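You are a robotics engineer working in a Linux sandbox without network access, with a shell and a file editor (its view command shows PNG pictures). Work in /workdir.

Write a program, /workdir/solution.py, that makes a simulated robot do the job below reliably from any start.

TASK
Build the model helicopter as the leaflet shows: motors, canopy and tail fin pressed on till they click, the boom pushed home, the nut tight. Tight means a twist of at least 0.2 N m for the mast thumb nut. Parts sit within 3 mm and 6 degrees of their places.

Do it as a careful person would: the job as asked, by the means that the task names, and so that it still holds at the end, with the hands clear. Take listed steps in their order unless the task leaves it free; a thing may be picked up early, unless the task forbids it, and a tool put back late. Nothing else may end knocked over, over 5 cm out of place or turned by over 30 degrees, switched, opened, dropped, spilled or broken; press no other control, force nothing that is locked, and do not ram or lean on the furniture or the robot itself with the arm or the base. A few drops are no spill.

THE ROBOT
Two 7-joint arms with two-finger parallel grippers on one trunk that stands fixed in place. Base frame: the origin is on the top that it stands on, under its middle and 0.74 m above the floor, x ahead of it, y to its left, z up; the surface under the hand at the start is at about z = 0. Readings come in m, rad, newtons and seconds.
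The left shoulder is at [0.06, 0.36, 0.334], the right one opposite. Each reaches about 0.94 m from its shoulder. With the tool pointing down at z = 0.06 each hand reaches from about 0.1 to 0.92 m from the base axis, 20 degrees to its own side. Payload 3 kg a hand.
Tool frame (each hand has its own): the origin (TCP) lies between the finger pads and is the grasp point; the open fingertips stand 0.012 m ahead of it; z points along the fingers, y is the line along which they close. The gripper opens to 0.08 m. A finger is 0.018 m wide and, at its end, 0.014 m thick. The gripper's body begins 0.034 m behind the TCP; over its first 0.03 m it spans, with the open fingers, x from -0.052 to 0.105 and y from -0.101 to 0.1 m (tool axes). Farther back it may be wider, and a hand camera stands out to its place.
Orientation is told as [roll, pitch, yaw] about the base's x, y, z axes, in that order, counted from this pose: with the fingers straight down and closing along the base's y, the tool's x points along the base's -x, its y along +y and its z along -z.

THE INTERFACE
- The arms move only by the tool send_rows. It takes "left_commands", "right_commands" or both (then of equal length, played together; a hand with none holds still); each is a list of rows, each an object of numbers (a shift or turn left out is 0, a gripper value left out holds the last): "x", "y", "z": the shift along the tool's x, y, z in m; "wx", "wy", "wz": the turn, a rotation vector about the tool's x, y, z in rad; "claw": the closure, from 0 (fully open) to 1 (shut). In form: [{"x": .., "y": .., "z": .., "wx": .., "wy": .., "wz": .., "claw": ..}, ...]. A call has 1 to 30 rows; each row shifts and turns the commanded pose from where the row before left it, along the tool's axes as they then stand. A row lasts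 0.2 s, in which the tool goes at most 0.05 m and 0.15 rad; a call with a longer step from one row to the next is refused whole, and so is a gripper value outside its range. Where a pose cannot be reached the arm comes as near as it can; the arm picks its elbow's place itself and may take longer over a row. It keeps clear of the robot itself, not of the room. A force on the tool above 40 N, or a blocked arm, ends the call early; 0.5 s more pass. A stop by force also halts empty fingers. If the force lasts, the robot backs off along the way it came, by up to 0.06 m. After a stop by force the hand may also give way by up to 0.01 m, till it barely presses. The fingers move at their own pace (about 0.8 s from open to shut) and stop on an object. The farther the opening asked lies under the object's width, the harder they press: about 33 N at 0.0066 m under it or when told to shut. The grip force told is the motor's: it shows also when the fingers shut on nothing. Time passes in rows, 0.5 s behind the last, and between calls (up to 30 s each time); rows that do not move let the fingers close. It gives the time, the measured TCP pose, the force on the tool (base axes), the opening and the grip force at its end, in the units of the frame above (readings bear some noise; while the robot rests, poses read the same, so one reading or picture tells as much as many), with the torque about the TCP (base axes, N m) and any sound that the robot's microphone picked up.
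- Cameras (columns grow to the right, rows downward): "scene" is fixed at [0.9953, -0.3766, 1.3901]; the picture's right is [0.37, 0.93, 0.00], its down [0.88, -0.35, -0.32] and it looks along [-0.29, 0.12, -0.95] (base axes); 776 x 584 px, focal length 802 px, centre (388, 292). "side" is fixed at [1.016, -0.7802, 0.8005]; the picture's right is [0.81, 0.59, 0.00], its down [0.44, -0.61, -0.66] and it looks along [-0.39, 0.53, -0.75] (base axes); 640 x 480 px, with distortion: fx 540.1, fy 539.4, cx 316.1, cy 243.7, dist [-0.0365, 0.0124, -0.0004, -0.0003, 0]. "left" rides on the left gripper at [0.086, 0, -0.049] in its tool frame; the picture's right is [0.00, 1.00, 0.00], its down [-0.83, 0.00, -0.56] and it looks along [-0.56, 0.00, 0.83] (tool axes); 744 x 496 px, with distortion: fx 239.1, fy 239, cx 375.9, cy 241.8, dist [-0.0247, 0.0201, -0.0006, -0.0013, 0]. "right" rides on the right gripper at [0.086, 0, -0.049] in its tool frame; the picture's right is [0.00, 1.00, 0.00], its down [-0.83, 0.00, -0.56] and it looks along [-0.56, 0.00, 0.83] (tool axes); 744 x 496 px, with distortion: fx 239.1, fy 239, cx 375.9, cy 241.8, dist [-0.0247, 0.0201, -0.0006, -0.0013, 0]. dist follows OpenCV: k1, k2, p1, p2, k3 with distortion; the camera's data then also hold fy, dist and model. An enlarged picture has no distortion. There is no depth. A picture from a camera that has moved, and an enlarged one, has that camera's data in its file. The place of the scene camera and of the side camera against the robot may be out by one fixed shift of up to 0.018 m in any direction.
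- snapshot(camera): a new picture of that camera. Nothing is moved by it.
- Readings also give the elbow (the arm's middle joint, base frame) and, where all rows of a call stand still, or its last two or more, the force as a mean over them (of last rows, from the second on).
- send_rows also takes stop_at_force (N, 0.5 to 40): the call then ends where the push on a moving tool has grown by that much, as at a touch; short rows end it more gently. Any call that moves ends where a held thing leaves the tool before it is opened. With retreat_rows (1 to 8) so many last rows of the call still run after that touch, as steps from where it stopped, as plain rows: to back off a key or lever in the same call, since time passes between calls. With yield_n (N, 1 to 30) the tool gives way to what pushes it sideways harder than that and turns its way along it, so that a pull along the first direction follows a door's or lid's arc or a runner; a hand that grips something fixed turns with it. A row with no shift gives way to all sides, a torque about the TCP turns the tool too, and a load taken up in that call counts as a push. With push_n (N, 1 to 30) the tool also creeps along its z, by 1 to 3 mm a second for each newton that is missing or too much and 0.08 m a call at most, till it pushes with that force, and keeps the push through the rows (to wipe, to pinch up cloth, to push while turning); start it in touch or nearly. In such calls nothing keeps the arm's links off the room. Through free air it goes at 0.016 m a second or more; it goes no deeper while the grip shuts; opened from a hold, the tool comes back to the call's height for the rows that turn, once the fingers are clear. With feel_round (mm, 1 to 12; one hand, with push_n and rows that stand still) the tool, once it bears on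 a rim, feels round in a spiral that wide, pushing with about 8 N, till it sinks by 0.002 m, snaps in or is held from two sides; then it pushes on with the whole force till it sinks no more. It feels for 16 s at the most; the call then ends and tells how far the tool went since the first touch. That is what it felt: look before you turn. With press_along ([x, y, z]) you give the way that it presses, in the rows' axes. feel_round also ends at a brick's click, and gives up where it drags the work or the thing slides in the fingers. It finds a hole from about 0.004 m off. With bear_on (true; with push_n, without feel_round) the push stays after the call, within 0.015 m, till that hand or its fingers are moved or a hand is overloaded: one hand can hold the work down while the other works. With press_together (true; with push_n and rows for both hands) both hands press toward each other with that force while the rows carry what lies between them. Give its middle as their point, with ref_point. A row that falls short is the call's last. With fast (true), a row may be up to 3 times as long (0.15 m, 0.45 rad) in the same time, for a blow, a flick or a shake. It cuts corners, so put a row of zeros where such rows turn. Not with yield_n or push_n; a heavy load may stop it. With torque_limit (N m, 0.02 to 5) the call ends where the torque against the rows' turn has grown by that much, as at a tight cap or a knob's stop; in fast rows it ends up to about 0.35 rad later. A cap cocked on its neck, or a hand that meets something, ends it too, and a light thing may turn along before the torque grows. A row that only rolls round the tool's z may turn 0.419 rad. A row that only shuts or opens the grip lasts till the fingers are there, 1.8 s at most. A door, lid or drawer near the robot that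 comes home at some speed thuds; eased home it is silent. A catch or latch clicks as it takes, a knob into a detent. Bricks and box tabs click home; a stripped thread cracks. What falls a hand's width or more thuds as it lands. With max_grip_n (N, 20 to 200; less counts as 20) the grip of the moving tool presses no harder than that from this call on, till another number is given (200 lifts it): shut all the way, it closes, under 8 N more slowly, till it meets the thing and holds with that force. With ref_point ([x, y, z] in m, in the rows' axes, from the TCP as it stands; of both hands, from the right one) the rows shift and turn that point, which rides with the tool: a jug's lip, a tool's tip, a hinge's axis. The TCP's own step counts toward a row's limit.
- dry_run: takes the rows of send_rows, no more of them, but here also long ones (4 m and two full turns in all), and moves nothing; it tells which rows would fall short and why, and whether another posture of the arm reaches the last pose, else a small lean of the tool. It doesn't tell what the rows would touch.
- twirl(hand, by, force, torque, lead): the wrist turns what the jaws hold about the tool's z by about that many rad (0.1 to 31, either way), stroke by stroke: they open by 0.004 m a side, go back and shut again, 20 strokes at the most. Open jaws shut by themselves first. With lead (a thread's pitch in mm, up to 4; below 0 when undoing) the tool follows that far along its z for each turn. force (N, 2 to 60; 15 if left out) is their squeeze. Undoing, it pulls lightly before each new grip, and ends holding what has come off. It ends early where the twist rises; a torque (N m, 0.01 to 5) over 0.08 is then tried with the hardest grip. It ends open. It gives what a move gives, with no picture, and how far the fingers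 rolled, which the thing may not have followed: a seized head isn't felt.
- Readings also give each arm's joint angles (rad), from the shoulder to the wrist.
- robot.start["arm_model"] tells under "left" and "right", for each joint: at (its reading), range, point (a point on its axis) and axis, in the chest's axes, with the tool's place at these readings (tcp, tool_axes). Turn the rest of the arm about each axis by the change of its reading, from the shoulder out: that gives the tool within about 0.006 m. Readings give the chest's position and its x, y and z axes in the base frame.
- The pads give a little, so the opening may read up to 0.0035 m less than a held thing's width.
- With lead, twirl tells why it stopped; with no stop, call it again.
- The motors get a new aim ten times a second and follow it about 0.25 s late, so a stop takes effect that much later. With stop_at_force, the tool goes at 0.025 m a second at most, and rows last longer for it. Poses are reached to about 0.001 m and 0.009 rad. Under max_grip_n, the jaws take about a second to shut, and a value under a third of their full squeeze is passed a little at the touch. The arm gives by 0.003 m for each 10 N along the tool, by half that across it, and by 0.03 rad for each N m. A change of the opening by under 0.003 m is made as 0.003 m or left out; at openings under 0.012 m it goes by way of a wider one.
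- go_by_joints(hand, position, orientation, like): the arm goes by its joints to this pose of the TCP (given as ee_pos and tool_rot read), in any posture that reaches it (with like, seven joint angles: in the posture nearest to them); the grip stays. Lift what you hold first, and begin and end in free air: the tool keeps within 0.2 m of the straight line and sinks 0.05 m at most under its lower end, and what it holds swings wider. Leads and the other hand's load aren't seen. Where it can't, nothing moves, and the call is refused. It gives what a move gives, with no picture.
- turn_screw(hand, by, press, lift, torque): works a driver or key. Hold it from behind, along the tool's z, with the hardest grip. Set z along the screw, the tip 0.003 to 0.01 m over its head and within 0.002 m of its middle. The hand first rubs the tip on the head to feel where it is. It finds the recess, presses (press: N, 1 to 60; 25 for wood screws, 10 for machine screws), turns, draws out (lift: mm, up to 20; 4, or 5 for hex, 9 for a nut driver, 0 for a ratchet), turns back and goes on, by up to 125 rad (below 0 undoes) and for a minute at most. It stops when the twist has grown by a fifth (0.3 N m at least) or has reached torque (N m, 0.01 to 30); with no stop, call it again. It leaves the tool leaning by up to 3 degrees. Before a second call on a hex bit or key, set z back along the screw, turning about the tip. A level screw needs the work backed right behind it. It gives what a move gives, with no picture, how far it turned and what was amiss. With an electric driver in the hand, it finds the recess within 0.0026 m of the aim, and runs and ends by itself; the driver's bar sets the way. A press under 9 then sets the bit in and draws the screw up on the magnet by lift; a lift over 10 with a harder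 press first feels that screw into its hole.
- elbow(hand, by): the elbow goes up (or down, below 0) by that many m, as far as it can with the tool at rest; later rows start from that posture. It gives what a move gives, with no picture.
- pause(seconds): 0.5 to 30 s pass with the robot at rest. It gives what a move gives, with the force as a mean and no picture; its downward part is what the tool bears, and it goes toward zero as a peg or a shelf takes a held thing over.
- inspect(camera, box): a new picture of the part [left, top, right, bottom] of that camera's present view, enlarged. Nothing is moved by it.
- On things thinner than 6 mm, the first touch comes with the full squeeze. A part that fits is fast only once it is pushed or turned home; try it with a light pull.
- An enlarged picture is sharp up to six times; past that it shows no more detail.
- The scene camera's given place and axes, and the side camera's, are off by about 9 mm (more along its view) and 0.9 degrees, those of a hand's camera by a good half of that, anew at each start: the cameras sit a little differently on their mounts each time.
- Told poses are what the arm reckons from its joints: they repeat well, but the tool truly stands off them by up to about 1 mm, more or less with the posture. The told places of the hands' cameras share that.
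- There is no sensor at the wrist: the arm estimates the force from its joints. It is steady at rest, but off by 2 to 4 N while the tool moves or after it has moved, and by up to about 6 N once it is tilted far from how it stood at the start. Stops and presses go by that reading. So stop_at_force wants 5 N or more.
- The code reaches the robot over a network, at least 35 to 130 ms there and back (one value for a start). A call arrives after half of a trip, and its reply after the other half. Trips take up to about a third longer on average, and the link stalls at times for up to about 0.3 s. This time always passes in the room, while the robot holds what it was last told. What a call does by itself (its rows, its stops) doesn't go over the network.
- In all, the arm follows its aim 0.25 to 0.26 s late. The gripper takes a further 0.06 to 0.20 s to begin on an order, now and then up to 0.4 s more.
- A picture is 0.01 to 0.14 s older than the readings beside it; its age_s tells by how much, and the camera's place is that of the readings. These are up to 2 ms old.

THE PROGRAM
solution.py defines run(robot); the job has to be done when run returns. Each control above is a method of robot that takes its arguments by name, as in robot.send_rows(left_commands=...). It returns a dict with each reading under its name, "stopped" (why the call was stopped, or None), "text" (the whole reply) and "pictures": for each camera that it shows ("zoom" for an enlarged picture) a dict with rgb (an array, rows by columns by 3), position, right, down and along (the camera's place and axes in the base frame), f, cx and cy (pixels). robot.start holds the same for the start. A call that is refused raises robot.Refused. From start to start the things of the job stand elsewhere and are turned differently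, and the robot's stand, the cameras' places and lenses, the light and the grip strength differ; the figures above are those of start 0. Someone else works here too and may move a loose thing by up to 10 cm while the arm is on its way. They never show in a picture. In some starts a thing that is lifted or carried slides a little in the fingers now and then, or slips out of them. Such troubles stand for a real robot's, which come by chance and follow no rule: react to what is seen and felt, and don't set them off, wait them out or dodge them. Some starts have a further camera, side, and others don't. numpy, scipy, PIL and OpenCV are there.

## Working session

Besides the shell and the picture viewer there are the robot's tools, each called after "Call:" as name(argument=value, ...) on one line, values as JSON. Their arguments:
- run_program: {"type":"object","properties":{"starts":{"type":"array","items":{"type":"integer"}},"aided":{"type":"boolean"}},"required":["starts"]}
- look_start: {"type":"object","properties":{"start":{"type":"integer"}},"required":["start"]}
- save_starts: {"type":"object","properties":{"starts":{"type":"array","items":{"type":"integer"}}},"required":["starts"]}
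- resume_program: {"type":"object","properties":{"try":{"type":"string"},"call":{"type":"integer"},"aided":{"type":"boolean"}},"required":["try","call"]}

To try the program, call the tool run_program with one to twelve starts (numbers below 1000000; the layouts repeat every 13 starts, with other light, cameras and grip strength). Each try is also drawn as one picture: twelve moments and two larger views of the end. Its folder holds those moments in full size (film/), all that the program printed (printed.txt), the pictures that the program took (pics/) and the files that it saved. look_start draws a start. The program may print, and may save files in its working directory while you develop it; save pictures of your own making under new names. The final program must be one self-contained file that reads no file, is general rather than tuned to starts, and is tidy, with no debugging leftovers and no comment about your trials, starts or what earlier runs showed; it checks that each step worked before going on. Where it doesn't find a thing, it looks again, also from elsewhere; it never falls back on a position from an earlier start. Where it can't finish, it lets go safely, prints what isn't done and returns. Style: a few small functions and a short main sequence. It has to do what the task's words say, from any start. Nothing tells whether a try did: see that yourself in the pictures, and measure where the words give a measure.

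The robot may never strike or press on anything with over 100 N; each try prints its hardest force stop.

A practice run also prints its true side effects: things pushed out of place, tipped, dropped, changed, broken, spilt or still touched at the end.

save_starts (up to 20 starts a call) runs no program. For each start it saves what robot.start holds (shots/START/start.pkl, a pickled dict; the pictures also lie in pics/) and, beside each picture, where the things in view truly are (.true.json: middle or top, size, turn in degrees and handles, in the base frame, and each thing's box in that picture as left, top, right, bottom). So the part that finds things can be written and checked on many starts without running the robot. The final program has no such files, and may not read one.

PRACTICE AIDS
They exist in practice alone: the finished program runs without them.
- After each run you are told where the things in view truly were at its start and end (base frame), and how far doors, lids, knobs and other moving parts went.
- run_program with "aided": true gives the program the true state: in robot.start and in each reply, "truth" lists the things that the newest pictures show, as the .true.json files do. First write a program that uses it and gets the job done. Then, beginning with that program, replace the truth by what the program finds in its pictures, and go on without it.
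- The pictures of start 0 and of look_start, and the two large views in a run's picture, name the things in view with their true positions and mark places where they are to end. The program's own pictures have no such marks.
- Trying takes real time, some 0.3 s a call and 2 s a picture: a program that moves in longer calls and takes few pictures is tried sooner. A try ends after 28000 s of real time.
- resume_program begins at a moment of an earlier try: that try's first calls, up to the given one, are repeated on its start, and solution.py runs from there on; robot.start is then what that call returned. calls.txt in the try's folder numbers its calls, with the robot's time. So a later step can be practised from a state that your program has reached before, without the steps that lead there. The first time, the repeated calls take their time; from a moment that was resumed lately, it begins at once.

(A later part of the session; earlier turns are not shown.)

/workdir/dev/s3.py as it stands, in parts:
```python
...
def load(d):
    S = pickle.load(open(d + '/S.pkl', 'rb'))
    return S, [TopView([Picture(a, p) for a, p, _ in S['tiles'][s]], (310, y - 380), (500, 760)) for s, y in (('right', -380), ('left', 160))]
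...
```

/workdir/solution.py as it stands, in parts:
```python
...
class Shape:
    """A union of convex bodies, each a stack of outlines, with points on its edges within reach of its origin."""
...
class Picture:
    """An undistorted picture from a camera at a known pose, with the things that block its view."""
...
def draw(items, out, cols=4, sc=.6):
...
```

Call:
run_program(starts=[0,3], aided=true)

```text
start 0: the program ran to its end; ended at 147 s after 106 calls; force stops 0; side effects: kh motor rear is still touched; picture: runs/021_start0/film.png
truly, at the start (base frame, m): helicopter chassis middle [0.502, -0.273, 0.104], turned 90.0 degrees; flight battery middle [0.422, -0.427, 0.019], turned 94.0 degrees; white main gear middle [0.447, 0.14, 0.016], turned 90.0 degrees; grey main gear middle [0.55, 0.14, 0.016], turned 90.0 degrees; swash plate middle [0.642, -0.222, 0.016], turned 90.0 degrees; mast sleeve middle [0.642, -0.162, 0.022], turned 90.0 degrees; black rotor middle [0.532, -0.62, 0.017], turned -180.0 degrees; yellow rotor middle [0.532, -0.56, 0.017], turned -180.0 degrees; balance bar middle [0.512, -0.504, 0.016], turned 90.0 degrees; tail boom middle [0.647, 0.063, 0.03], turned 90.0 degrees; red motor middle [0.642, -0.342, 0.026], turned 90.0 degrees; blue motor middle [0.642, -0.287, 0.033], turned 90.0 degrees; helicopter canopy middle [0.632, -0.43, 0.031], turned 90.0 degrees; mast thumb nut middle [0.642, -0.107, 0.019], turned 90.0 degrees; tail fin middle [0.567, 0.049, 0.03], turned 90.0 degrees; helicopter leaflet middle [0.237, -0.28, 0.133], turned 92.0 degrees
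truly, at the end (base frame, m): helicopter chassis middle [0.5, -0.274, 0.104], turned 90.0 degrees; flight battery middle [0.422, -0.427, 0.019], turned 94.0 degrees; white main gear middle [0.447, 0.14, 0.016], turned 90.0 degrees; grey main gear middle [0.55, 0.14, 0.016], turned 90.0 degrees; swash plate middle [0.642, -0.222, 0.016], turned 90.0 degrees; mast sleeve middle [0.642, -0.162, 0.022], turned 90.0 degrees; black rotor middle [0.532, -0.62, 0.017], turned -180.0 degrees; yellow rotor middle [0.532, -0.56, 0.017], turned -180.0 degrees; balance bar middle [0.512, -0.504, 0.016], turned 90.0 degrees; tail boom middle [0.647, 0.063, 0.03], turned 90.0 degrees; red motor middle [0.501, -0.299, 0.059], turned 57.0 degrees; blue motor middle [0.498, -0.228, 0.067], turned 83.0 degrees; helicopter canopy middle [0.632, -0.43, 0.031], turned 90.0 degrees; mast thumb nut middle [0.642, -0.107, 0.019], turned 90.0 degrees; tail fin middle [0.567, 0.049, 0.03], turned 90.0 degrees; helicopter project board middle [0.532, -0.232, 0.011], turned 90.0 degrees
 hand): the force on the tool changed by as much as was asked; the commanded pose now ']
  69   94s   fit 8 model:check red motor sh 0.79 d [ 0.59  0.6  -0.11  0.   -0.   -0.06] at [ 503.45 -261.1    49.22]
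  70   94s   fit 9 check:fit red motor sh 0.82 d [ 0.11 -0.26  0.09  0.2  -0.19 -0.02] at [ 503.39 -297.38   41.31]
  70   94s   TRUTH ([0.502, -0.298, 0.059], 57.0, 0, [0.041, 0.076]) ([0.502, -0.273, 0.104], 90.0, 0, [0.009, 0.198])
  70   94s ===== blue motor
  71   94s   plan ('right head 240 lean 20', 'right head 240 lean 20')
  74  103s   fit 10 part:approach blue motor sh 0.75 d [-1.    0.15  0.15 -0.   -0.   -1.16] at [ 642.61 -286.79   36.71]
  78  108s   held blue motor 16.9 of 18.0 33.1
  79  109s   view [-50.   0.  40.]
  81  111s   fit 11 model:insert blue motor sh 0.75 d [-1.22 -0.49  0.1   0.   -0.   -0.  ] at [ 502.25 -225.59   50.1 ]
  82  111s   fit 12 model:insert blue motor sh 0.88 d [-0.05  0.11  0.    0.   -0.   -0.  ] at [ 502.19 -225.48   53.32]
  84  113s   fit 13 load:insert blue motor sh 0.79 d [ 0.49 -0.31 -0.17  0.05  1.06  0.24] at [ 500.99 -225.67   92.53]
  91  121s   GAP 1.4 lateral [-0.18 -0.33  1.37] F [-2.7, -0.5, 1.7]
  94  124s   grip blue motor right head 210 lean 30
  97  127s   fit 14 model:approach blue motor sh 0.82 d [-0.04 -0.42  0.12  0.01 -0.01  0.1 ] at [ 502.14 -225.9   105.81]
 101  135s     send_rows right {'stop_at_force': 18} [ 503.4 -225.5  103.2] F [-0.8, -0.3, 4.9] open 0.0 ['stopped in row 17 (right hand): the force on the tool changed by as much as was asked; the commanded pose now ']
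 103  140s     send_rows right {'stop_at_force': 26} [ 503.6 -225.3  103.3] F [-1.4, 1.6, 4.7] open 0.0 ['stopped in row 17 (right hand): the force on the tool changed by as much as was asked; the commanded pose now ']
 105  146s     send_rows right {'stop_at_force': 34} [ 506.3 -224.5  101.6] F [-0.3, 0.5, 4.6] open 0.0 ['stopped in row 24 (right hand): the force on the tool changed by as much as was asked; the commanded pose now ']
 106  147s TROUBLE the blue motor does not go home
Traceback (most recent call last):
  File "solution.py", line 1036, in run
    fit(bench, step)
    ~~~^^^^^^^^^^^^^
  File "solution.py", line 1078, in new
    out = old(*a, **k)
  File "solution.py", line 1022, in fit
    press(bench, step)
    ~~~~~^^^^^^^^^^^^^
  File "solution.py", line 986, in press
    raise Trouble(f'the {step.name} does not go home')
<run_path>.Trouble: the blue motor does not go home
 106  147s END real 262 s

start 3: the program ran to its end; ended at 530 s after 361 calls; force stops 1, the hardest at 70 N; side effects: kh canopy is still touched; kh fin is still touched; picture: runs/021_start3/film.png
truly, at the start (base frame, m): helicopter chassis middle [0.56, -0.211, 0.104], turned 90.0 degrees; flight battery middle [0.48, -0.365, 0.019], turned 94.0 degrees; white main gear middle [0.505, 0.202, 0.016], turned 90.0 degrees; grey main gear middle [0.608, 0.202, 0.016], turned 90.0 degrees; swash plate middle [0.7, -0.16, 0.016], turned 90.0 degrees; mast sleeve middle [0.7, -0.1, 0.022], turned 90.0 degrees; black rotor middle [0.59, -0.558, 0.017], turned -180.0 degrees; yellow rotor middle [0.59, -0.498, 0.017], turned -180.0 degrees; balance bar middle [0.57, -0.442, 0.016], turned 90.0 degrees; tail boom middle [0.705, 0.125, 0.03], turned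 90.0 degrees; red motor middle [0.7, -0.28, 0.026], turned 90.0 degrees; blue motor middle [0.7, -0.225, 0.033], turned 90.0 degrees; helicopter canopy middle [0.69, -0.368, 0.031], turned 90.0 degrees; mast thumb nut middle [0.7, -0.045, 0.019], turned 90.0 degrees; tail fin middle [0.625, 0.111, 0.03], turned 90.0 degrees; helicopter project board middle [0.59, -0.17, 0.011], turned 90.0 degrees
truly, at the end (base frame, m): helicopter chassis middle [0.566, -0.236, 0.104], turned 89.0 degrees; flight battery middle [0.566, -0.302, 0.052], turned 89.0 degrees; white main gear middle [0.566, -0.225, 0.078], turned 93.0 degrees; grey main gear middle [0.566, -0.225, 0.092], turned 121.0 degrees; swash plate middle [0.566, -0.225, 0.105], turned 49.0 degrees; mast sleeve middle [0.699, -0.099, 0.022], turned 90.0 degrees; black rotor middle [0.59, -0.558, 0.017], turned -180.0 degrees; yellow rotor middle [0.59, -0.498, 0.017], turned -180.0 degrees; balance bar middle [0.57, -0.442, 0.016], turned 90.0 degrees; tail boom middle [0.567, -0.075, 0.054], turned 90.0 degrees; red motor middle [0.566, -0.261, 0.059], turned 114.0 degrees; blue motor middle [0.566, -0.189, 0.065], turned -142.0 degrees; helicopter canopy middle [0.565, -0.318, 0.063], turned 89.0 degrees; mast thumb nut middle [0.699, -0.044, 0.019], turned 90.0 degrees; tail fin middle [0.57, 0.016, 0.101], turned 89.0 degrees; helicopter project board middle [0.589, -0.169, 0.011], turned 90.0 degrees
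nded pose now l']
 327  484s     send_rows right {'push_n': 1} [ 565.6 -299.3   62.4] F [1.1, -1.4, 2.4] open 0.0471 []
 333  495s   fit 56 model:check boom sh 0.65 d [  2.08 -14.39   0.29  -0.    -0.01  -0.33] at [ 566.36 -225.77   49.41]
 334  495s   fit 57 check:fit boom sh 0.92 d [ 0.06 -0.1  -0.03 -0.27  0.37  0.3 ] at [ 567.15 -170.72   46.06]
 334  495s   TRUTH ([0.568, -0.075, 0.054], 90.0, 1, [0.043, 0.064]) ([0.567, -0.236, 0.104], 89.0, 0, [0.009, 0.198])
 334  495s ===== fin
 335  495s   plan ('left head 93 lean 0', 'left head 89 lean 1')
 338  501s   fit 58 part:approach fin sh 0.70 d [-0.73  1.11  0.04 -0.   -0.   -2.82] at [624.71 105.53  32.94]
 346  510s     send_rows left {} [626.8 104.9  40.4] F [1.9, 0.9, 2.2] open 0.004 ['stopped in row 1 (left hand): the force on the tool passed its limit at 70 N (the readings are from after the ']
 346  510s   held fin 4.0 of 3.6 43.2
 347  512s   view [-75.   0.  10.]
 349  514s   grip canopy right head 89 lean 42
 352  519s   fit 59 model:approach fin sh 0.65 d [-0.61  1.29 -0.09 -0.    0.    0.07] at [ 564.82 -299.18   63.34]
 356  525s   held canopy 47.1 of 48.7 42.7
 357  528s     send_rows right {'push_n': 26} [ 564.7 -299.3   63.3] F [-0.6, 0.2, 23.9] open 0.0471 []
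 358  528s   fit 60 model:insert fin sh 0.76 d [-0.61  0.18 -0.32  0.   -0.    0.31] at [568.73   9.49  49.68]
 359  528s   fit 61 model:insert fin sh 0.56 d [ 0.01 -0.07 -0.   -0.    0.   -0.  ] at [567.72  10.71  61.04]
 361  530s   fit 62 load:insert fin sh 0.18 d [-1.29 -0.08  4.52  0.06 -2.38 -6.04] at [570.37   9.41 109.22]
 361  530s TROUBLE the fin is not where it was
Traceback (most recent call last):
  File "solution.py", line 966, in put_on
    insert(bench, arm, step, seat)
    ~~~~~~^^^^^^^^^^^^^^^^^^^^^^^^
  File "solution.py", line 940, in insert
    locate_load(arm)
    ~~~~~~~~~~~^^^^^
  File "solution.py", line 822, in locate_load
    pose, picture = measure(arm, arm.part, part.bodies, arm.pose @ arm.held, pads, 110 if arm.part == 'boom' else 70,
                    ~~~~~~~^^^^^^^^^^^^^^^^^^^^^^^^^^^^^^^^^^^^^^^^^^^^^^^^^^^^^^^^^^^^^^^^^^^^^^^^^^^^^^^^^^^^^^^^^^
  File "solution.py", line 794, in measure
    raise Trouble(f'the {what} is not where it was')
<run_path>.Trouble: the fin is not where it was
 361  530s END real 898 s
```

```bash
cd /workdir; cut -c1-200 runs/021_start3/printed.txt | grep -v "  find\|  view" | sed 's/stopped in row/row/; s/the force on the tool changed by as much as was asked; the comm.*//'
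```

```text
   7    5s   fit 0 calibrate:run  sh 0.56 d [ 0.34  3.31  7.79 -0.3   0.05  0.13] at [0.34 3.31 7.79]
  14   11s   fit 1 calibrate:run  sh 0.64 d [ 1.09 -0.69  0.78 -0.22 -0.12 -0.11] at [ 1.09 -0.69  0.78]
  26   18s   fit 2 survey:run  sh 0.82 d [ 29.38 -60.47  -0.11   0.     0.    -0.07] at [ 589.38 -170.47    8.89]
  26   18s ===== red motor
  27   18s   plan ('right head 105 lean 20', 'right head 135 lean 20')
  32   57s   fit 3 part:approach red motor sh 0.74 d [ 0.27  0.62 -0.24 -0.    0.    2.91] at [ 699.4  -278.93   36.14]
  40   66s   held red motor 16.7 of 18.0 43.2
  43   69s   fit 4 model:insert red motor sh 0.81 d [ 0.18 -0.03  0.17  0.    0.01  0.44] at [ 559.45 -235.55   50.17]
  44   69s   fit 5 model:insert red motor sh 0.64 d [-0.13  0.08 -0.   -0.   -0.    0.  ] at [ 559.31 -235.47   53.05]
  46   71s   fit 6 load:insert red motor sh 0.77 d [-0.96  0.4  -0.44  0.12  0.86 -0.06] at [ 559.29 -237.16   92.56]
  52   78s     send_rows right {'stop_at_force': 9} [ 559.5 -235.4   77.4] F [0.0, 0.5, -0.4] open 0.0167 ['row 9 (right hand): the force on the tool changed by as much as was asked; the co
  53   96s     send_rows right {'push_n': 11, 'feel_round': 2.5} [ 561.2 -236.7   69.5] F [3.0, 3.8, 5.4] open 0.0164 ['the right tool went since the first touch: [0.0015, -0.0023, 0.0001]']
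  53   96s   GAP 0.6 lateral [ 2.33 -1.74  0.63] F [3.0, 3.8, 5.4]
  57   99s   grip red motor right head 150 lean 30
  60  102s   fit 7 model:approach red motor sh 0.86 d [ 2.71 -1.38  0.   -0.    0.    0.66] at [ 562.04 -236.85   91.69]
  68  113s     send_rows right {'stop_at_force': 18} [ 562.6 -236.4   91.2] F [-0.8, 0.5, 3.5] open 0.0 ['row 12 (right hand): the force on the tool changed by as much as was asked; the com
  70  118s     send_rows right {'stop_at_force': 26} [ 565.  -238.4   88.9] F [0.4, -0.8, 2.9] open 0.0 ['heard: snap', 'row 17 (right hand): the force on the tool changed by as much as was
  74  122s   fit 8 model:check red motor sh 0.83 d [-0.51 -0.18 -0.63 -0.    0.   -0.28] at [ 561.02 -201.04   48.43]
  75  122s   fit 9 check:fit red motor sh 0.74 d [-0.15 -0.08 -0.08 -0.04 -0.15 -0.02] at [ 561.26 -237.18   40.35]
  75  122s   TRUTH ([0.562, -0.237, 0.059], 115.0, 0, [0.041, 0.076]) ([0.562, -0.212, 0.104], 90.0, 0, [0.009, 0.198])
  75  122s ===== blue motor
  76  122s   plan ('right head 120 lean 20', 'right head 241 lean 20')
  79  130s   fit 10 part:approach blue motor sh 0.76 d [ 0.07  0.73 -0.09 -0.   -0.   -7.67] at [ 699.28 -224.33   36.29]
  83  136s   held blue motor 16.7 of 18.0 42.7
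  86  142s   fit 11 model:insert blue motor sh 0.81 d [ 0.22 -0.2   0.36 -0.    0.01 -0.02] at [ 560.9  -165.24   50.36]
  87  142s   fit 12 model:insert blue motor sh 0.86 d [ 0.05  0.03  0.    0.   -0.   -0.  ] at [ 560.95 -165.2    52.78]
  89  144s   fit 13 load:insert blue motor sh 0.79 d [-0.07  0.43 -0.66  0.01  0.71  0.01] at [ 561.91 -164.75   92.34]
  94  151s   GAP 0.9 lateral [0.34 0.12 0.94] F [0.2, -0.6, 1.9]
  97  153s   grip blue motor right head 226 lean 20
 100  156s   fit 14 model:approach blue motor sh 0.87 d [-0.33 -0.33 -0.17 -0.    0.   -0.02] at [ 560.65 -165.53  104.56]
 104  164s     send_rows right {'stop_at_force': 18} [ 560.3 -164.6  102.7] F [0.4, -0.9, 2.2] open 0.0 ['heard: snap', 'row 13 (right hand): the force on the tool changed by as much as was
 108  168s   fit 15 model:check blue motor sh 0.82 d [ 0.2   0.23 -0.14 -0.    0.    0.1 ] at [ 561.13 -201.3    48.48]
 109  168s   fit 16 check:fit blue motor sh 0.70 d [-0.02  0.06  0.25 -0.09  0.01 -0.1 ] at [ 560.72 -165.35   40.73]
 109  168s   TRUTH ([0.562, -0.165, 0.065], -141.0, 0, [0.041, 0.09]) ([0.562, -0.212, 0.104], 90.0, 0, [0.009, 0.198])
 109  168s ===== battery
 109  168s   plan None
 110  168s   grip battery right head 183 lean 20
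 113  172s   fit 17 part:approach battery sh 0.67 d [ 0.43  0.09 -0.1   0.   -0.    0.66] at [ 479.26 -365.05   29.77]
 117  178s   held battery 43.1 of 44.0 43.2
 118  180s   spot [ 589.13 -380.47    8.88] 89.9293648182543
 120  182s   fit 18 load:put_down battery sh 0.67 d [-1.8  -0.07 -2.45 -0.01  0.18  0.41] at [ 591.6  -380.34   42.55]
 125  188s   plan ('right head 90 lean 30', 'right head 91 lean 30')
 128  194s   fit 19 part:approach battery sh 0.63 d [-1.71  1.13 -0.05 -0.    0.    0.52] at [ 587.42 -379.35   29.82]
 136  202s   held battery 23.2 of 24.0 43.1
 139  205s   fit 20 model:insert battery sh 0.81 d [-0.02  0.59  0.38  0.    0.   -0.02] at [ 561.89 -277.71   50.38]
 140  205s   fit 21 model:insert battery sh 0.72 d [-0.16  0.01 -0.   -0.    0.   -0.  ] at [ 561.73 -277.7    46.86]
 142  207s   fit 22 load:insert battery sh 0.66 d [-0.47  0.06 -1.41  0.01 -1.66 -0.09] at [ 561.45 -278.07   78.19]
 144  211s     send_rows right {'stop_at_force': 9} [ 562.4 -276.2   69.5] F [0.2, 0.1, -1.0] open 0.0232 ['row 8 (right hand): the force on the tool changed by as much as was asked; the co
 145  217s     send_rows right {'push_n': 11, 'feel_round': 2.5} [ 561.5 -277.7   62.6] F [0.1, -0.6, 0.4] open 0.0232 ['the right tool went since the first touch: [-0.0009, -0.0014, -0.0069]', 'stopp
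 145  217s   GAP -1.0 lateral [-0.17 -0.8  -1.01] F [0.1, -0.6, 0.4]
 149  223s   fit 23 model:check battery sh 0.81 d [-0.56 -0.03 -0.22  0.    0.   -0.02] at [ 560.41 -200.74   48.63]
 150  223s   fit 24 check:fit battery sh 0.71 d [-0.1  -0.03  0.58 -0.03 -0.04  0.58] at [ 561.18 -277.83   41.22]
 150  223s   TRUTH ([0.562, -0.278, 0.052], 90.0, 2, [0.041, 0.062]) ([0.561, -0.212, 0.104], 90.0, 0, [0.009, 0.198])
 150  223s ===== canopy
 151  223s   plan ('right head 90 lean 30', 'right head 91 lean 30')
 154  229s   fit 25 part:approach canopy sh 0.75 d [ 0.88  0.95  0.17  0.    0.   -0.18] at [ 689.69 -351.24   31.05]
 162  238s   held canopy 46.5 of 48.7 43.0
 165  242s   fit 26 model:insert canopy sh 0.80 d [ 0.06  0.53  0.34 -0.    0.   -0.12] at [ 560.96 -250.9    50.34]
 166  242s   fit 27 model:insert canopy sh 0.75 d [ 0.04  0.01 -0.    0.   -0.    0.  ] at [ 561.   -250.89   60.98]
 168  244s   fit 28 load:insert canopy sh 0.90 d [-0.07  0.28  0.35  0.05  0.05  0.1 ] at [ 560.32 -276.97   94.75]
 175  252s     send_rows right {'stop_at_force': 9} [ 562.  -276.5   68.1] F [-0.2, -0.5, -0.7] open 0.0465 ['row 4 (right hand): the force on the tool changed by as much as was asked; the 
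 176  270s     send_rows right {'push_n': 11, 'feel_round': 2.5} [ 563.3 -278.9   64.2] F [2.0, 2.4, 4.7] open 0.0465 ['the right tool went since the first touch: [0.0011, -0.0024, 0.0]']
 176  270s   GAP 1.7 lateral [ 2.14 -2.27  1.72] F [2.0, 2.4, 4.7]
 180  274s   grip canopy right head 90 lean 30
 183  277s   fit 29 model:approach canopy sh 0.82 d [ 2.54 -1.81  0.19  0.    0.   -0.28] at [ 563.68 -268.69  100.89]
 187  284s     send_rows right {'stop_at_force': 18} [ 563.3 -268.8   97.7] F [0.5, 0.0, -0.2] open 0.0 ['heard: snap', 'row 13 (right hand): the force on the tool changed by as much as was
 191  289s   fit 30 model:check canopy sh 0.75 d [-0.66 -0.5  -0.72 -0.   -0.    0.23] at [ 562.82 -202.49   48.45]
 192  289s   fit 31 check:fit canopy sh 0.88 d [-0.42  0.2   1.3   0.07 -0.02 -0.96] at [ 562.96 -253.61   41.75]
 192  289s   TRUTH ([0.564, -0.296, 0.063], 89.0, 0, [0.041, 0.084]) ([0.564, -0.214, 0.104], 90.0, 0, [0.009, 0.198])
 192  289s ===== white gear
 193  289s   plan ('right head 105 lean 42', 'right head 105 lean 42')
 196  297s   fit 32 part:approach white gear sh 0.66 d [-0.01  0.97 -0.09  0.    0.   -4.09] at [504.04 202.35  27.81]
 204  305s   held white gear 16.7 of 18.0 43.1
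 207  311s   fit 33 model:insert white gear sh 0.76 d [ 0.02  0.27  0.18 -0.    0.   -0.04] at [ 562.92 -202.21   50.18]
 208  311s   fit 34 model:insert white gear sh 0.81 d [ 0.15 -0.08  0.   -0.    0.    0.  ] at [ 563.07 -202.29  197.63]
 210  314s   fit 35 load:insert white gear sh 0.54 d [ 0.68 -0.35  2.44 -0.13 -1.66  0.37] at [ 563.76 -200.55  231.54]
 213  323s   GAP 0.3 lateral [-0.4   1.57 18.26] F [-1.4, -0.3, -0.3]
 217  330s   fit 36 model:check white gear sh 0.73 d [-0.35  0.21  0.05 -0.    0.    0.12] at [ 562.63 -202.09   48.68]
 218  330s   fit 37 check:fit white gear sh 0.58 d [-0.21 -0.3  -0.25  0.09 -0.03 -1.58] at [ 562.44 -202.39   70.43]
 218  330s   TRUTH ([0.564, -0.202, 0.078], 92.0, 0, [0.072, 0.085]) ([0.564, -0.213, 0.104], 90.0, 0, [0.009, 0.198])
 218  330s ===== grey gear
 219  330s    dry left left hand would fall short: row 5, 6 (row 5: the arm would meet the other arm; short by 0.035 m and 0.0 rad; another posture of the arm reaches the la
 220  330s    dry left left hand would fall short: row 5, 6 (row 5: the arm would meet the other arm; short by 0.012 m and 0.017 rad; no clear posture reaches the last pose 
 221  330s    dry left left hand would fall short: row 6, 7, 8, 9 (row 6: the arm would meet the other arm; short by 0.015 m and 0.192 rad; another posture of the arm reache
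 222  330s    dry left left hand would fall short: row 5, 6 (row 5: the arm would meet the other arm; short by 0.009 m and 0.017 rad; no clear posture reaches the last pose 
 223  330s   plan ('right head 75 lean 42', 'right head 105 lean 42')
 226  338s   fit 38 part:approach grey gear sh 0.63 d [-0.64  0.06 -0.09 -0.   -0.   10.69] at [607.41 202.31  27.81]
 230  344s   held grey gear 16.7 of 18.0 43.1
 233  349s   fit 39 model:insert grey gear sh 0.75 d [ 0.41  0.56  0.24 -0.    0.    0.05] at [ 563.14 -201.51   50.24]
 234  349s   fit 40 model:insert grey gear sh 0.92 d [ 0.04 -0.14  0.    0.   -0.   -0.  ] at [ 563.18 -201.66  197.92]
 236  352s   fit 41 load:insert grey gear sh 0.66 d [-0.02 -0.29 -0.8  -0.02 -0.19 -0.92] at [ 562.78 -201.34  228.2 ]
 242  363s   GAP 1.4 lateral [0.11 0.44 5.37] F [0.8, -0.6, 1.1]
 246  370s   fit 42 model:check grey gear sh 0.73 d [-0.34 -0.2  -0.03 -0.    0.   -0.16] at [ 562.74 -201.88   48.89]
 247  370s   fit 43 check:fit grey gear sh 0.56 d [-0.07 -0.1  -1.04  0.08  0.01  1.92] at [ 562.75 -202.     83.85]
 247  370s   TRUTH ([0.564, -0.202, 0.092], 119.0, 0, [0.085, 0.099]) ([0.564, -0.213, 0.104], 90.0, 0, [0.009, 0.198])
 247  370s ===== swash plate
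 248  370s   plan ('right head 105 lean 42', 'right head 105 lean 42')
 251  377s   fit 44 part:approach swash plate sh 0.76 d [ 1.14  1.19 -0.04  0.    0.   -0.1 ] at [ 699.43 -159.21   23.35]
 256  384s   held swash plate 27.9 of 29.9 42.1
 259  388s   fit 45 model:insert swash plate sh 0.74 d [ 0.25  0.1   0.31  0.    0.   -0.04] at [ 563.1  -201.75   50.31]
 260  388s   fit 46 model:insert swash plate sh 0.99 d [ 0.13  0.13  0.    0.   -0.   -0.  ] at [ 563.23 -201.62  198.2 ]
 262  390s   fit 47 load:insert swash plate sh 0.75 d [-0.12 -0.29 -0.08  0.06 -0.32 -0.06] at [ 563.51 -201.44  224.32]
 269  403s   GAP -0.2 lateral [ 0.22  0.51 -0.24] F [0.9, 0.9, -1.1]
 273  409s   fit 48 model:check swash plate sh 0.70 d [-0.27  0.14 -0.4  -0.   -0.    0.11] at [ 562.85 -201.51   48.8 ]
 274  409s   fit 49 check:fit swash plate sh 0.78 d [-0.01  0.26 -0.84 -0.07  0.07  0.74] at [ 562.87 -201.24   97.66]
 274  409s   TRUTH ([0.564, -0.201, 0.106], 91.0, 0, [0.099, 0.113]) ([0.564, -0.213, 0.104], 90.0, 0, [0.009, 0.198])
 274  409s ===== boom
 275  409s   plan ('left head 90 lean 0', 'left head 90 lean 1')
 280  421s   fit 50 part:approach boom sh 0.79 d [-0.23  1.34  0.01 -0.   -0.    0.32] at [704.9  130.87  25.9 ]
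 288  429s   held boom 9.0 of 9.8 43.2
 291  433s   grip canopy right head 90 lean 42
 294  438s   fit 51 model:approach boom sh 0.71 d [-0.04  0.36  0.28 -0.    0.   -0.28] at [ 563.36 -275.84   63.1 ]
 302  448s   held canopy 47.1 of 48.7 43.1
 303  451s     send_rows right {'push_n': 26} [ 563.  -276.1   62.2] F [-1.7, 4.7, 27.5] open 0.0471 []
 304  451s   fit 52 model:insert boom sh 0.90 d [-0.09 -1.12  0.11 -0.    0.   -0.42] at [ 562.13 -115.63   50.11]
 305  451s   fit 53 model:insert boom sh 0.80 d [ 0.04 -0.11  0.    0.    0.    0.  ] at [ 562.52 -115.38   45.88]
 307  453s   fit 54 load:insert boom sh 0.77 d [-8.84 -0.1  -1.19 -0.03  0.65 -0.01] at [563.68 -11.84  49.11]
 309  457s     send_rows left {'stop_at_force': 9} [563.7 -10.5  50.9] F [-0.2, -1.7, 0.0] open 0.009 ['row 9 (left hand): 
 310  461s     send_rows left {'push_n': 24, 'feel_round': 2.5} [565.6 -48.3  51.2] F [-0.9, 1.7, -1.0] open 0.009 ['the left tool went since the first touch: [0.0019, -0.0376, 0.0007]', 'stopped in r
 310  461s   GAP -10.2 lateral [  2.27 -10.19   0.81] F [-0.9, 1.7, -1.0]
 313  464s   grip boom left head 90 lean 1
 316  466s   fit 55 model:approach boom sh 0.82 d [ 2.31 -9.   -0.08 -0.    0.   -0.11] at [566.09  47.73  54.27]
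 324  479s     send_rows left {'stop_at_force': 28} [568.4  28.7  52.6] F [0.9, 0.0, -2.8] open 0.0 ['row 25 (left hand): 
 327  484s     send_rows right {'push_n': 1} [ 565.6 -299.3   62.4] F [1.1, -1.4, 2.4] open 0.0471 []
 333  495s   fit 56 model:check boom sh 0.65 d [  2.08 -14.39   0.29  -0.    -0.01  -0.33] at [ 566.36 -225.77   49.41]
 334  495s   fit 57 check:fit boom sh 0.92 d [ 0.06 -0.1  -0.03 -0.27  0.37  0.3 ] at [ 567.15 -170.72   46.06]
 334  495s   TRUTH ([0.568, -0.075, 0.054], 90.0, 1, [0.043, 0.064]) ([0.567, -0.236, 0.104], 89.0, 0, [0.009, 0.198])
 334  495s ===== fin
 335  495s   plan ('left head 93 lean 0', 'left head 89 lean 1')
 338  501s   fit 58 part:approach fin sh 0.70 d [-0.73  1.11  0.04 -0.   -0.   -2.82] at [624.71 105.53  32.94]
 346  510s     send_rows left {} [626.8 104.9  40.4] F [1.9, 0.9, 2.2] open 0.004 ['row 1 (left hand): the force on the tool passed its limit at 70 N (the readings are from after the ']
 346  510s   held fin 4.0 of 3.6 43.2
 349  514s   grip canopy right head 89 lean 42
 352  519s   fit 59 model:approach fin sh 0.65 d [-0.61  1.29 -0.09 -0.    0.    0.07] at [ 564.82 -299.18   63.34]
 356  525s   held canopy 47.1 of 48.7 42.7
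 357  528s     send_rows right {'push_n': 26} [ 564.7 -299.3   63.3] F [-0.6, 0.2, 23.9] open 0.0471 []
 358  528s   fit 60 model:insert fin sh 0.76 d [-0.61  0.18 -0.32  0.   -0.    0.31] at [568.73   9.49  49.68]
 359  528s   fit 61 model:insert fin sh 0.56 d [ 0.01 -0.07 -0.   -0.    0.   -0.  ] at [567.72  10.71  61.04]
 361  530s   fit 62 load:insert fin sh 0.18 d [-1.29 -0.08  4.52  0.06 -2.38 -6.04] at [570.37   9.41 109.22]
 361  530s TROUBLE the fin is not where it was
Traceback (most recent call last):
  File "solution.py", line 966, in put_on
    insert(bench, arm, step, seat)
    ~~~~~~^^^^^^^^^^^^^^^^^^^^^^^^
  File "solution.py", line 940, in insert
    locate_load(arm)
    ~~~~~~~~~~~^^^^^
  File "solution.py", line 822, in locate_load
    pose, picture = measure(arm, arm.part, part.bodies, arm.pose @ arm.held, pads, 110 if arm.part == 'boom' else 70,
                    ~~~~~~~^^^^^^^^^^^^^^^^^^^^^^^^^^^^^^^^^^^^^^^^^^^^^^^^^^^^^^^^^^^^^^^^^^^^^^^^^^^^^^^^^^^^^^^^^^
  File "solution.py", line 794, in measure
    raise Trouble(f'the {what} is not where it was')
<run_path>.Trouble: the fin is not where it was
 361  530s END real 898 s
```

View /workdir/runs/021_start3/film.png

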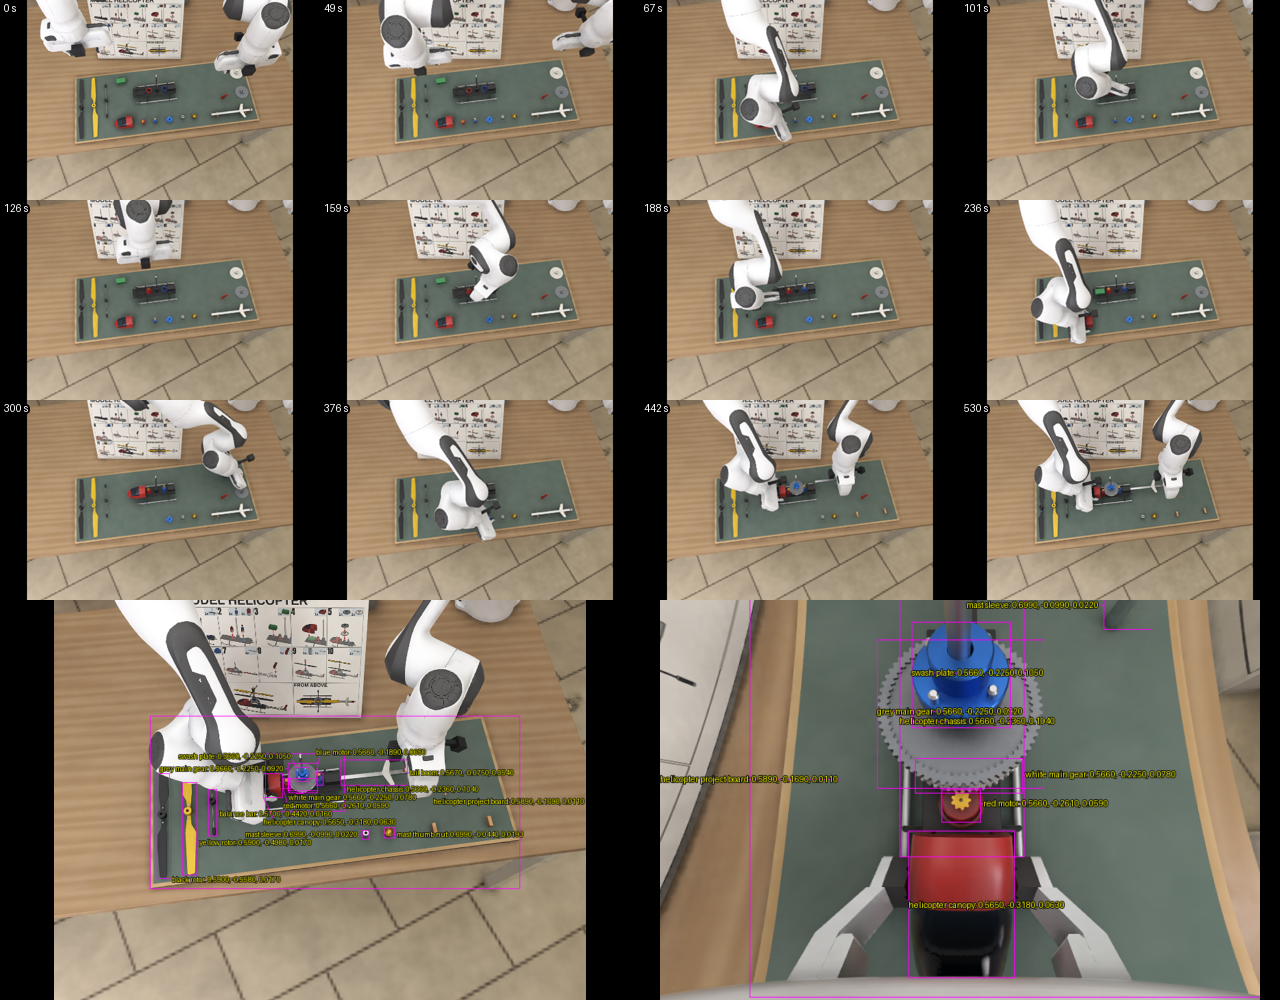

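```bash
cd /workdir; cat > dev/v.py <<'EOF'
# usage: v.py run idx... : draws logged fits
import sys
sys.argv, (d, *idx) = sys.argv[:1], sys.argv[1:]
exec(open('solution.py').read())
def entries(d):
    out = []
    for t, e, pose, tool, bl, bodies, radius, *rest in pickle.load(open(d + '/log.pkl', 'rb')):
        out.append((t, e, pose, tool, bl, bodies, radius, rest))
    return out
def build(en):
    t, e, pose, tool, bl, bodies, radius, rest = en
    p = Picture(dict(e, rgb=cv2.imdecode(e['rgb'], 1)), pose, [(Shape(b, 20), T) for b, T in bl]); p.tool = tool
    return (t, p, Shape(bodies, max(.5, min(radius / 50, 2)), radius + .01), *rest)
if idx:
    E = entries('runs/' + d)
    if not idx[0].lstrip('-').isdigit(): idx = [k for k, e in enumerate(E) if all(w in e[0] for w in idx)]
    items = [build(E[int(k)])[:4] for k in idx]
    n = len(items); draw(items, 'm.png', cols=2 if n <= 4 else 3 if n <= 9 else 4, sc=1 if n <= 4 else .75 if n <= 9 else .6)
EOF
python3 dev/v.py 021_start3 58 62 54 50; sed -n '340,348p' runs/021_start3/calls.txt | cut -c1-400; grep -v "  find\|  view" runs/021_start0/printed.txt | cut -c1-170 | head -22
```

```text
340 504.6 s send_rows
341 505.4 s send_rows
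342 506.3 s send_rows
343 507.1 s send_rows
344 507.9 s send_rows
345 508.7 s send_rows
346 510.4 s send_rows
347 511.8 s send_rows
348 514.0 s send_rows
   7    5s   fit 0 calibrate:run  sh 0.65 d [-3.82 -1.27  0.26  0.19 -0.3   0.15] at [-3.82 -1.27  0.26]
  14   10s   fit 1 calibrate:run  sh 0.62 d [-2.29  0.36  5.55 -0.12 -0.51 -0.54] at [-2.29  0.36  5.55]
  26   18s   fit 2 survey:run  sh 0.79 d [ -26.93 -121.79    0.06   -0.     -0.      0.15] at [ 533.07 -231.79    9.06]
  26   18s ===== red motor
  27   18s   plan ('right head 165 lean 20', 'right head 135 lean 20')
  32   55s   fit 3 part:approach red motor sh 0.77 d [-1.75  0.03  0.1   0.   -0.    0.52] at [ 642.5  -341.9    36.66]
  38   61s   held red motor 16.9 of 18.0 33.2
  41   65s   fit 4 model:insert red motor sh 0.80 d [-1.24 -0.88  0.39 -0.   -0.01 -0.02] at [ 502.39 -298.26   50.39]
  42   65s   fit 5 model:insert red motor sh 0.64 d [-0.11  0.04  0.   -0.   -0.    0.  ] at [ 502.28 -298.23   53.44]
  44   67s   fit 6 load:insert red motor sh 0.75 d [ 0.49 -0.43  0.36  0.06  1.2  -0.01] at [ 502.46 -297.35   93.46]
  51   75s     send_rows right {'stop_at_force': 9} [ 503.  -298.3   70.2] F [0.9, 0.9, 2.1] open 0.0169 ['stopped in row 2 (right hand): the force on the tool changed by
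  51   75s   GAP 1.3 lateral [ 0.66 -0.01  1.32] F [0.9, 0.9, 2.1]
  54   77s   grip red motor right head 150 lean 30
  57   80s   fit 7 model:approach red motor sh 0.81 d [ 0.59  0.53 -0.11 -0.01 -0.    0.05] at [ 502.87 -297.69   92.65]
  65   90s     send_rows right {'stop_at_force': 18} [ 503.1 -298.6   91.2] F [-0.2, 1.4, 3.0] open 0.0 ['heard: snap', 'stopped in row 12 (right hand): the force on the 
  69   94s   fit 8 model:check red motor sh 0.79 d [ 0.59  0.6  -0.11  0.   -0.   -0.06] at [ 503.45 -261.1    49.22]
  70   94s   fit 9 check:fit red motor sh 0.82 d [ 0.11 -0.26  0.09  0.2  -0.19 -0.02] at [ 503.39 -297.38   41.31]
  70   94s   TRUTH ([0.502, -0.298, 0.059], 57.0, 0, [0.041, 0.076]) ([0.502, -0.273, 0.104], 90.0, 0, [0.009, 0.198])
  70   94s ===== blue motor
  71   94s   plan ('right head 240 lean 20', 'right head 240 lean 20')
  74  103s   fit 10 part:approach blue motor sh 0.75 d [-1.    0.15  0.15 -0.   -0.   -1.16] at [ 642.61 -286.79   36.71]
  78  108s   held blue motor 16.9 of 18.0 33.1
```

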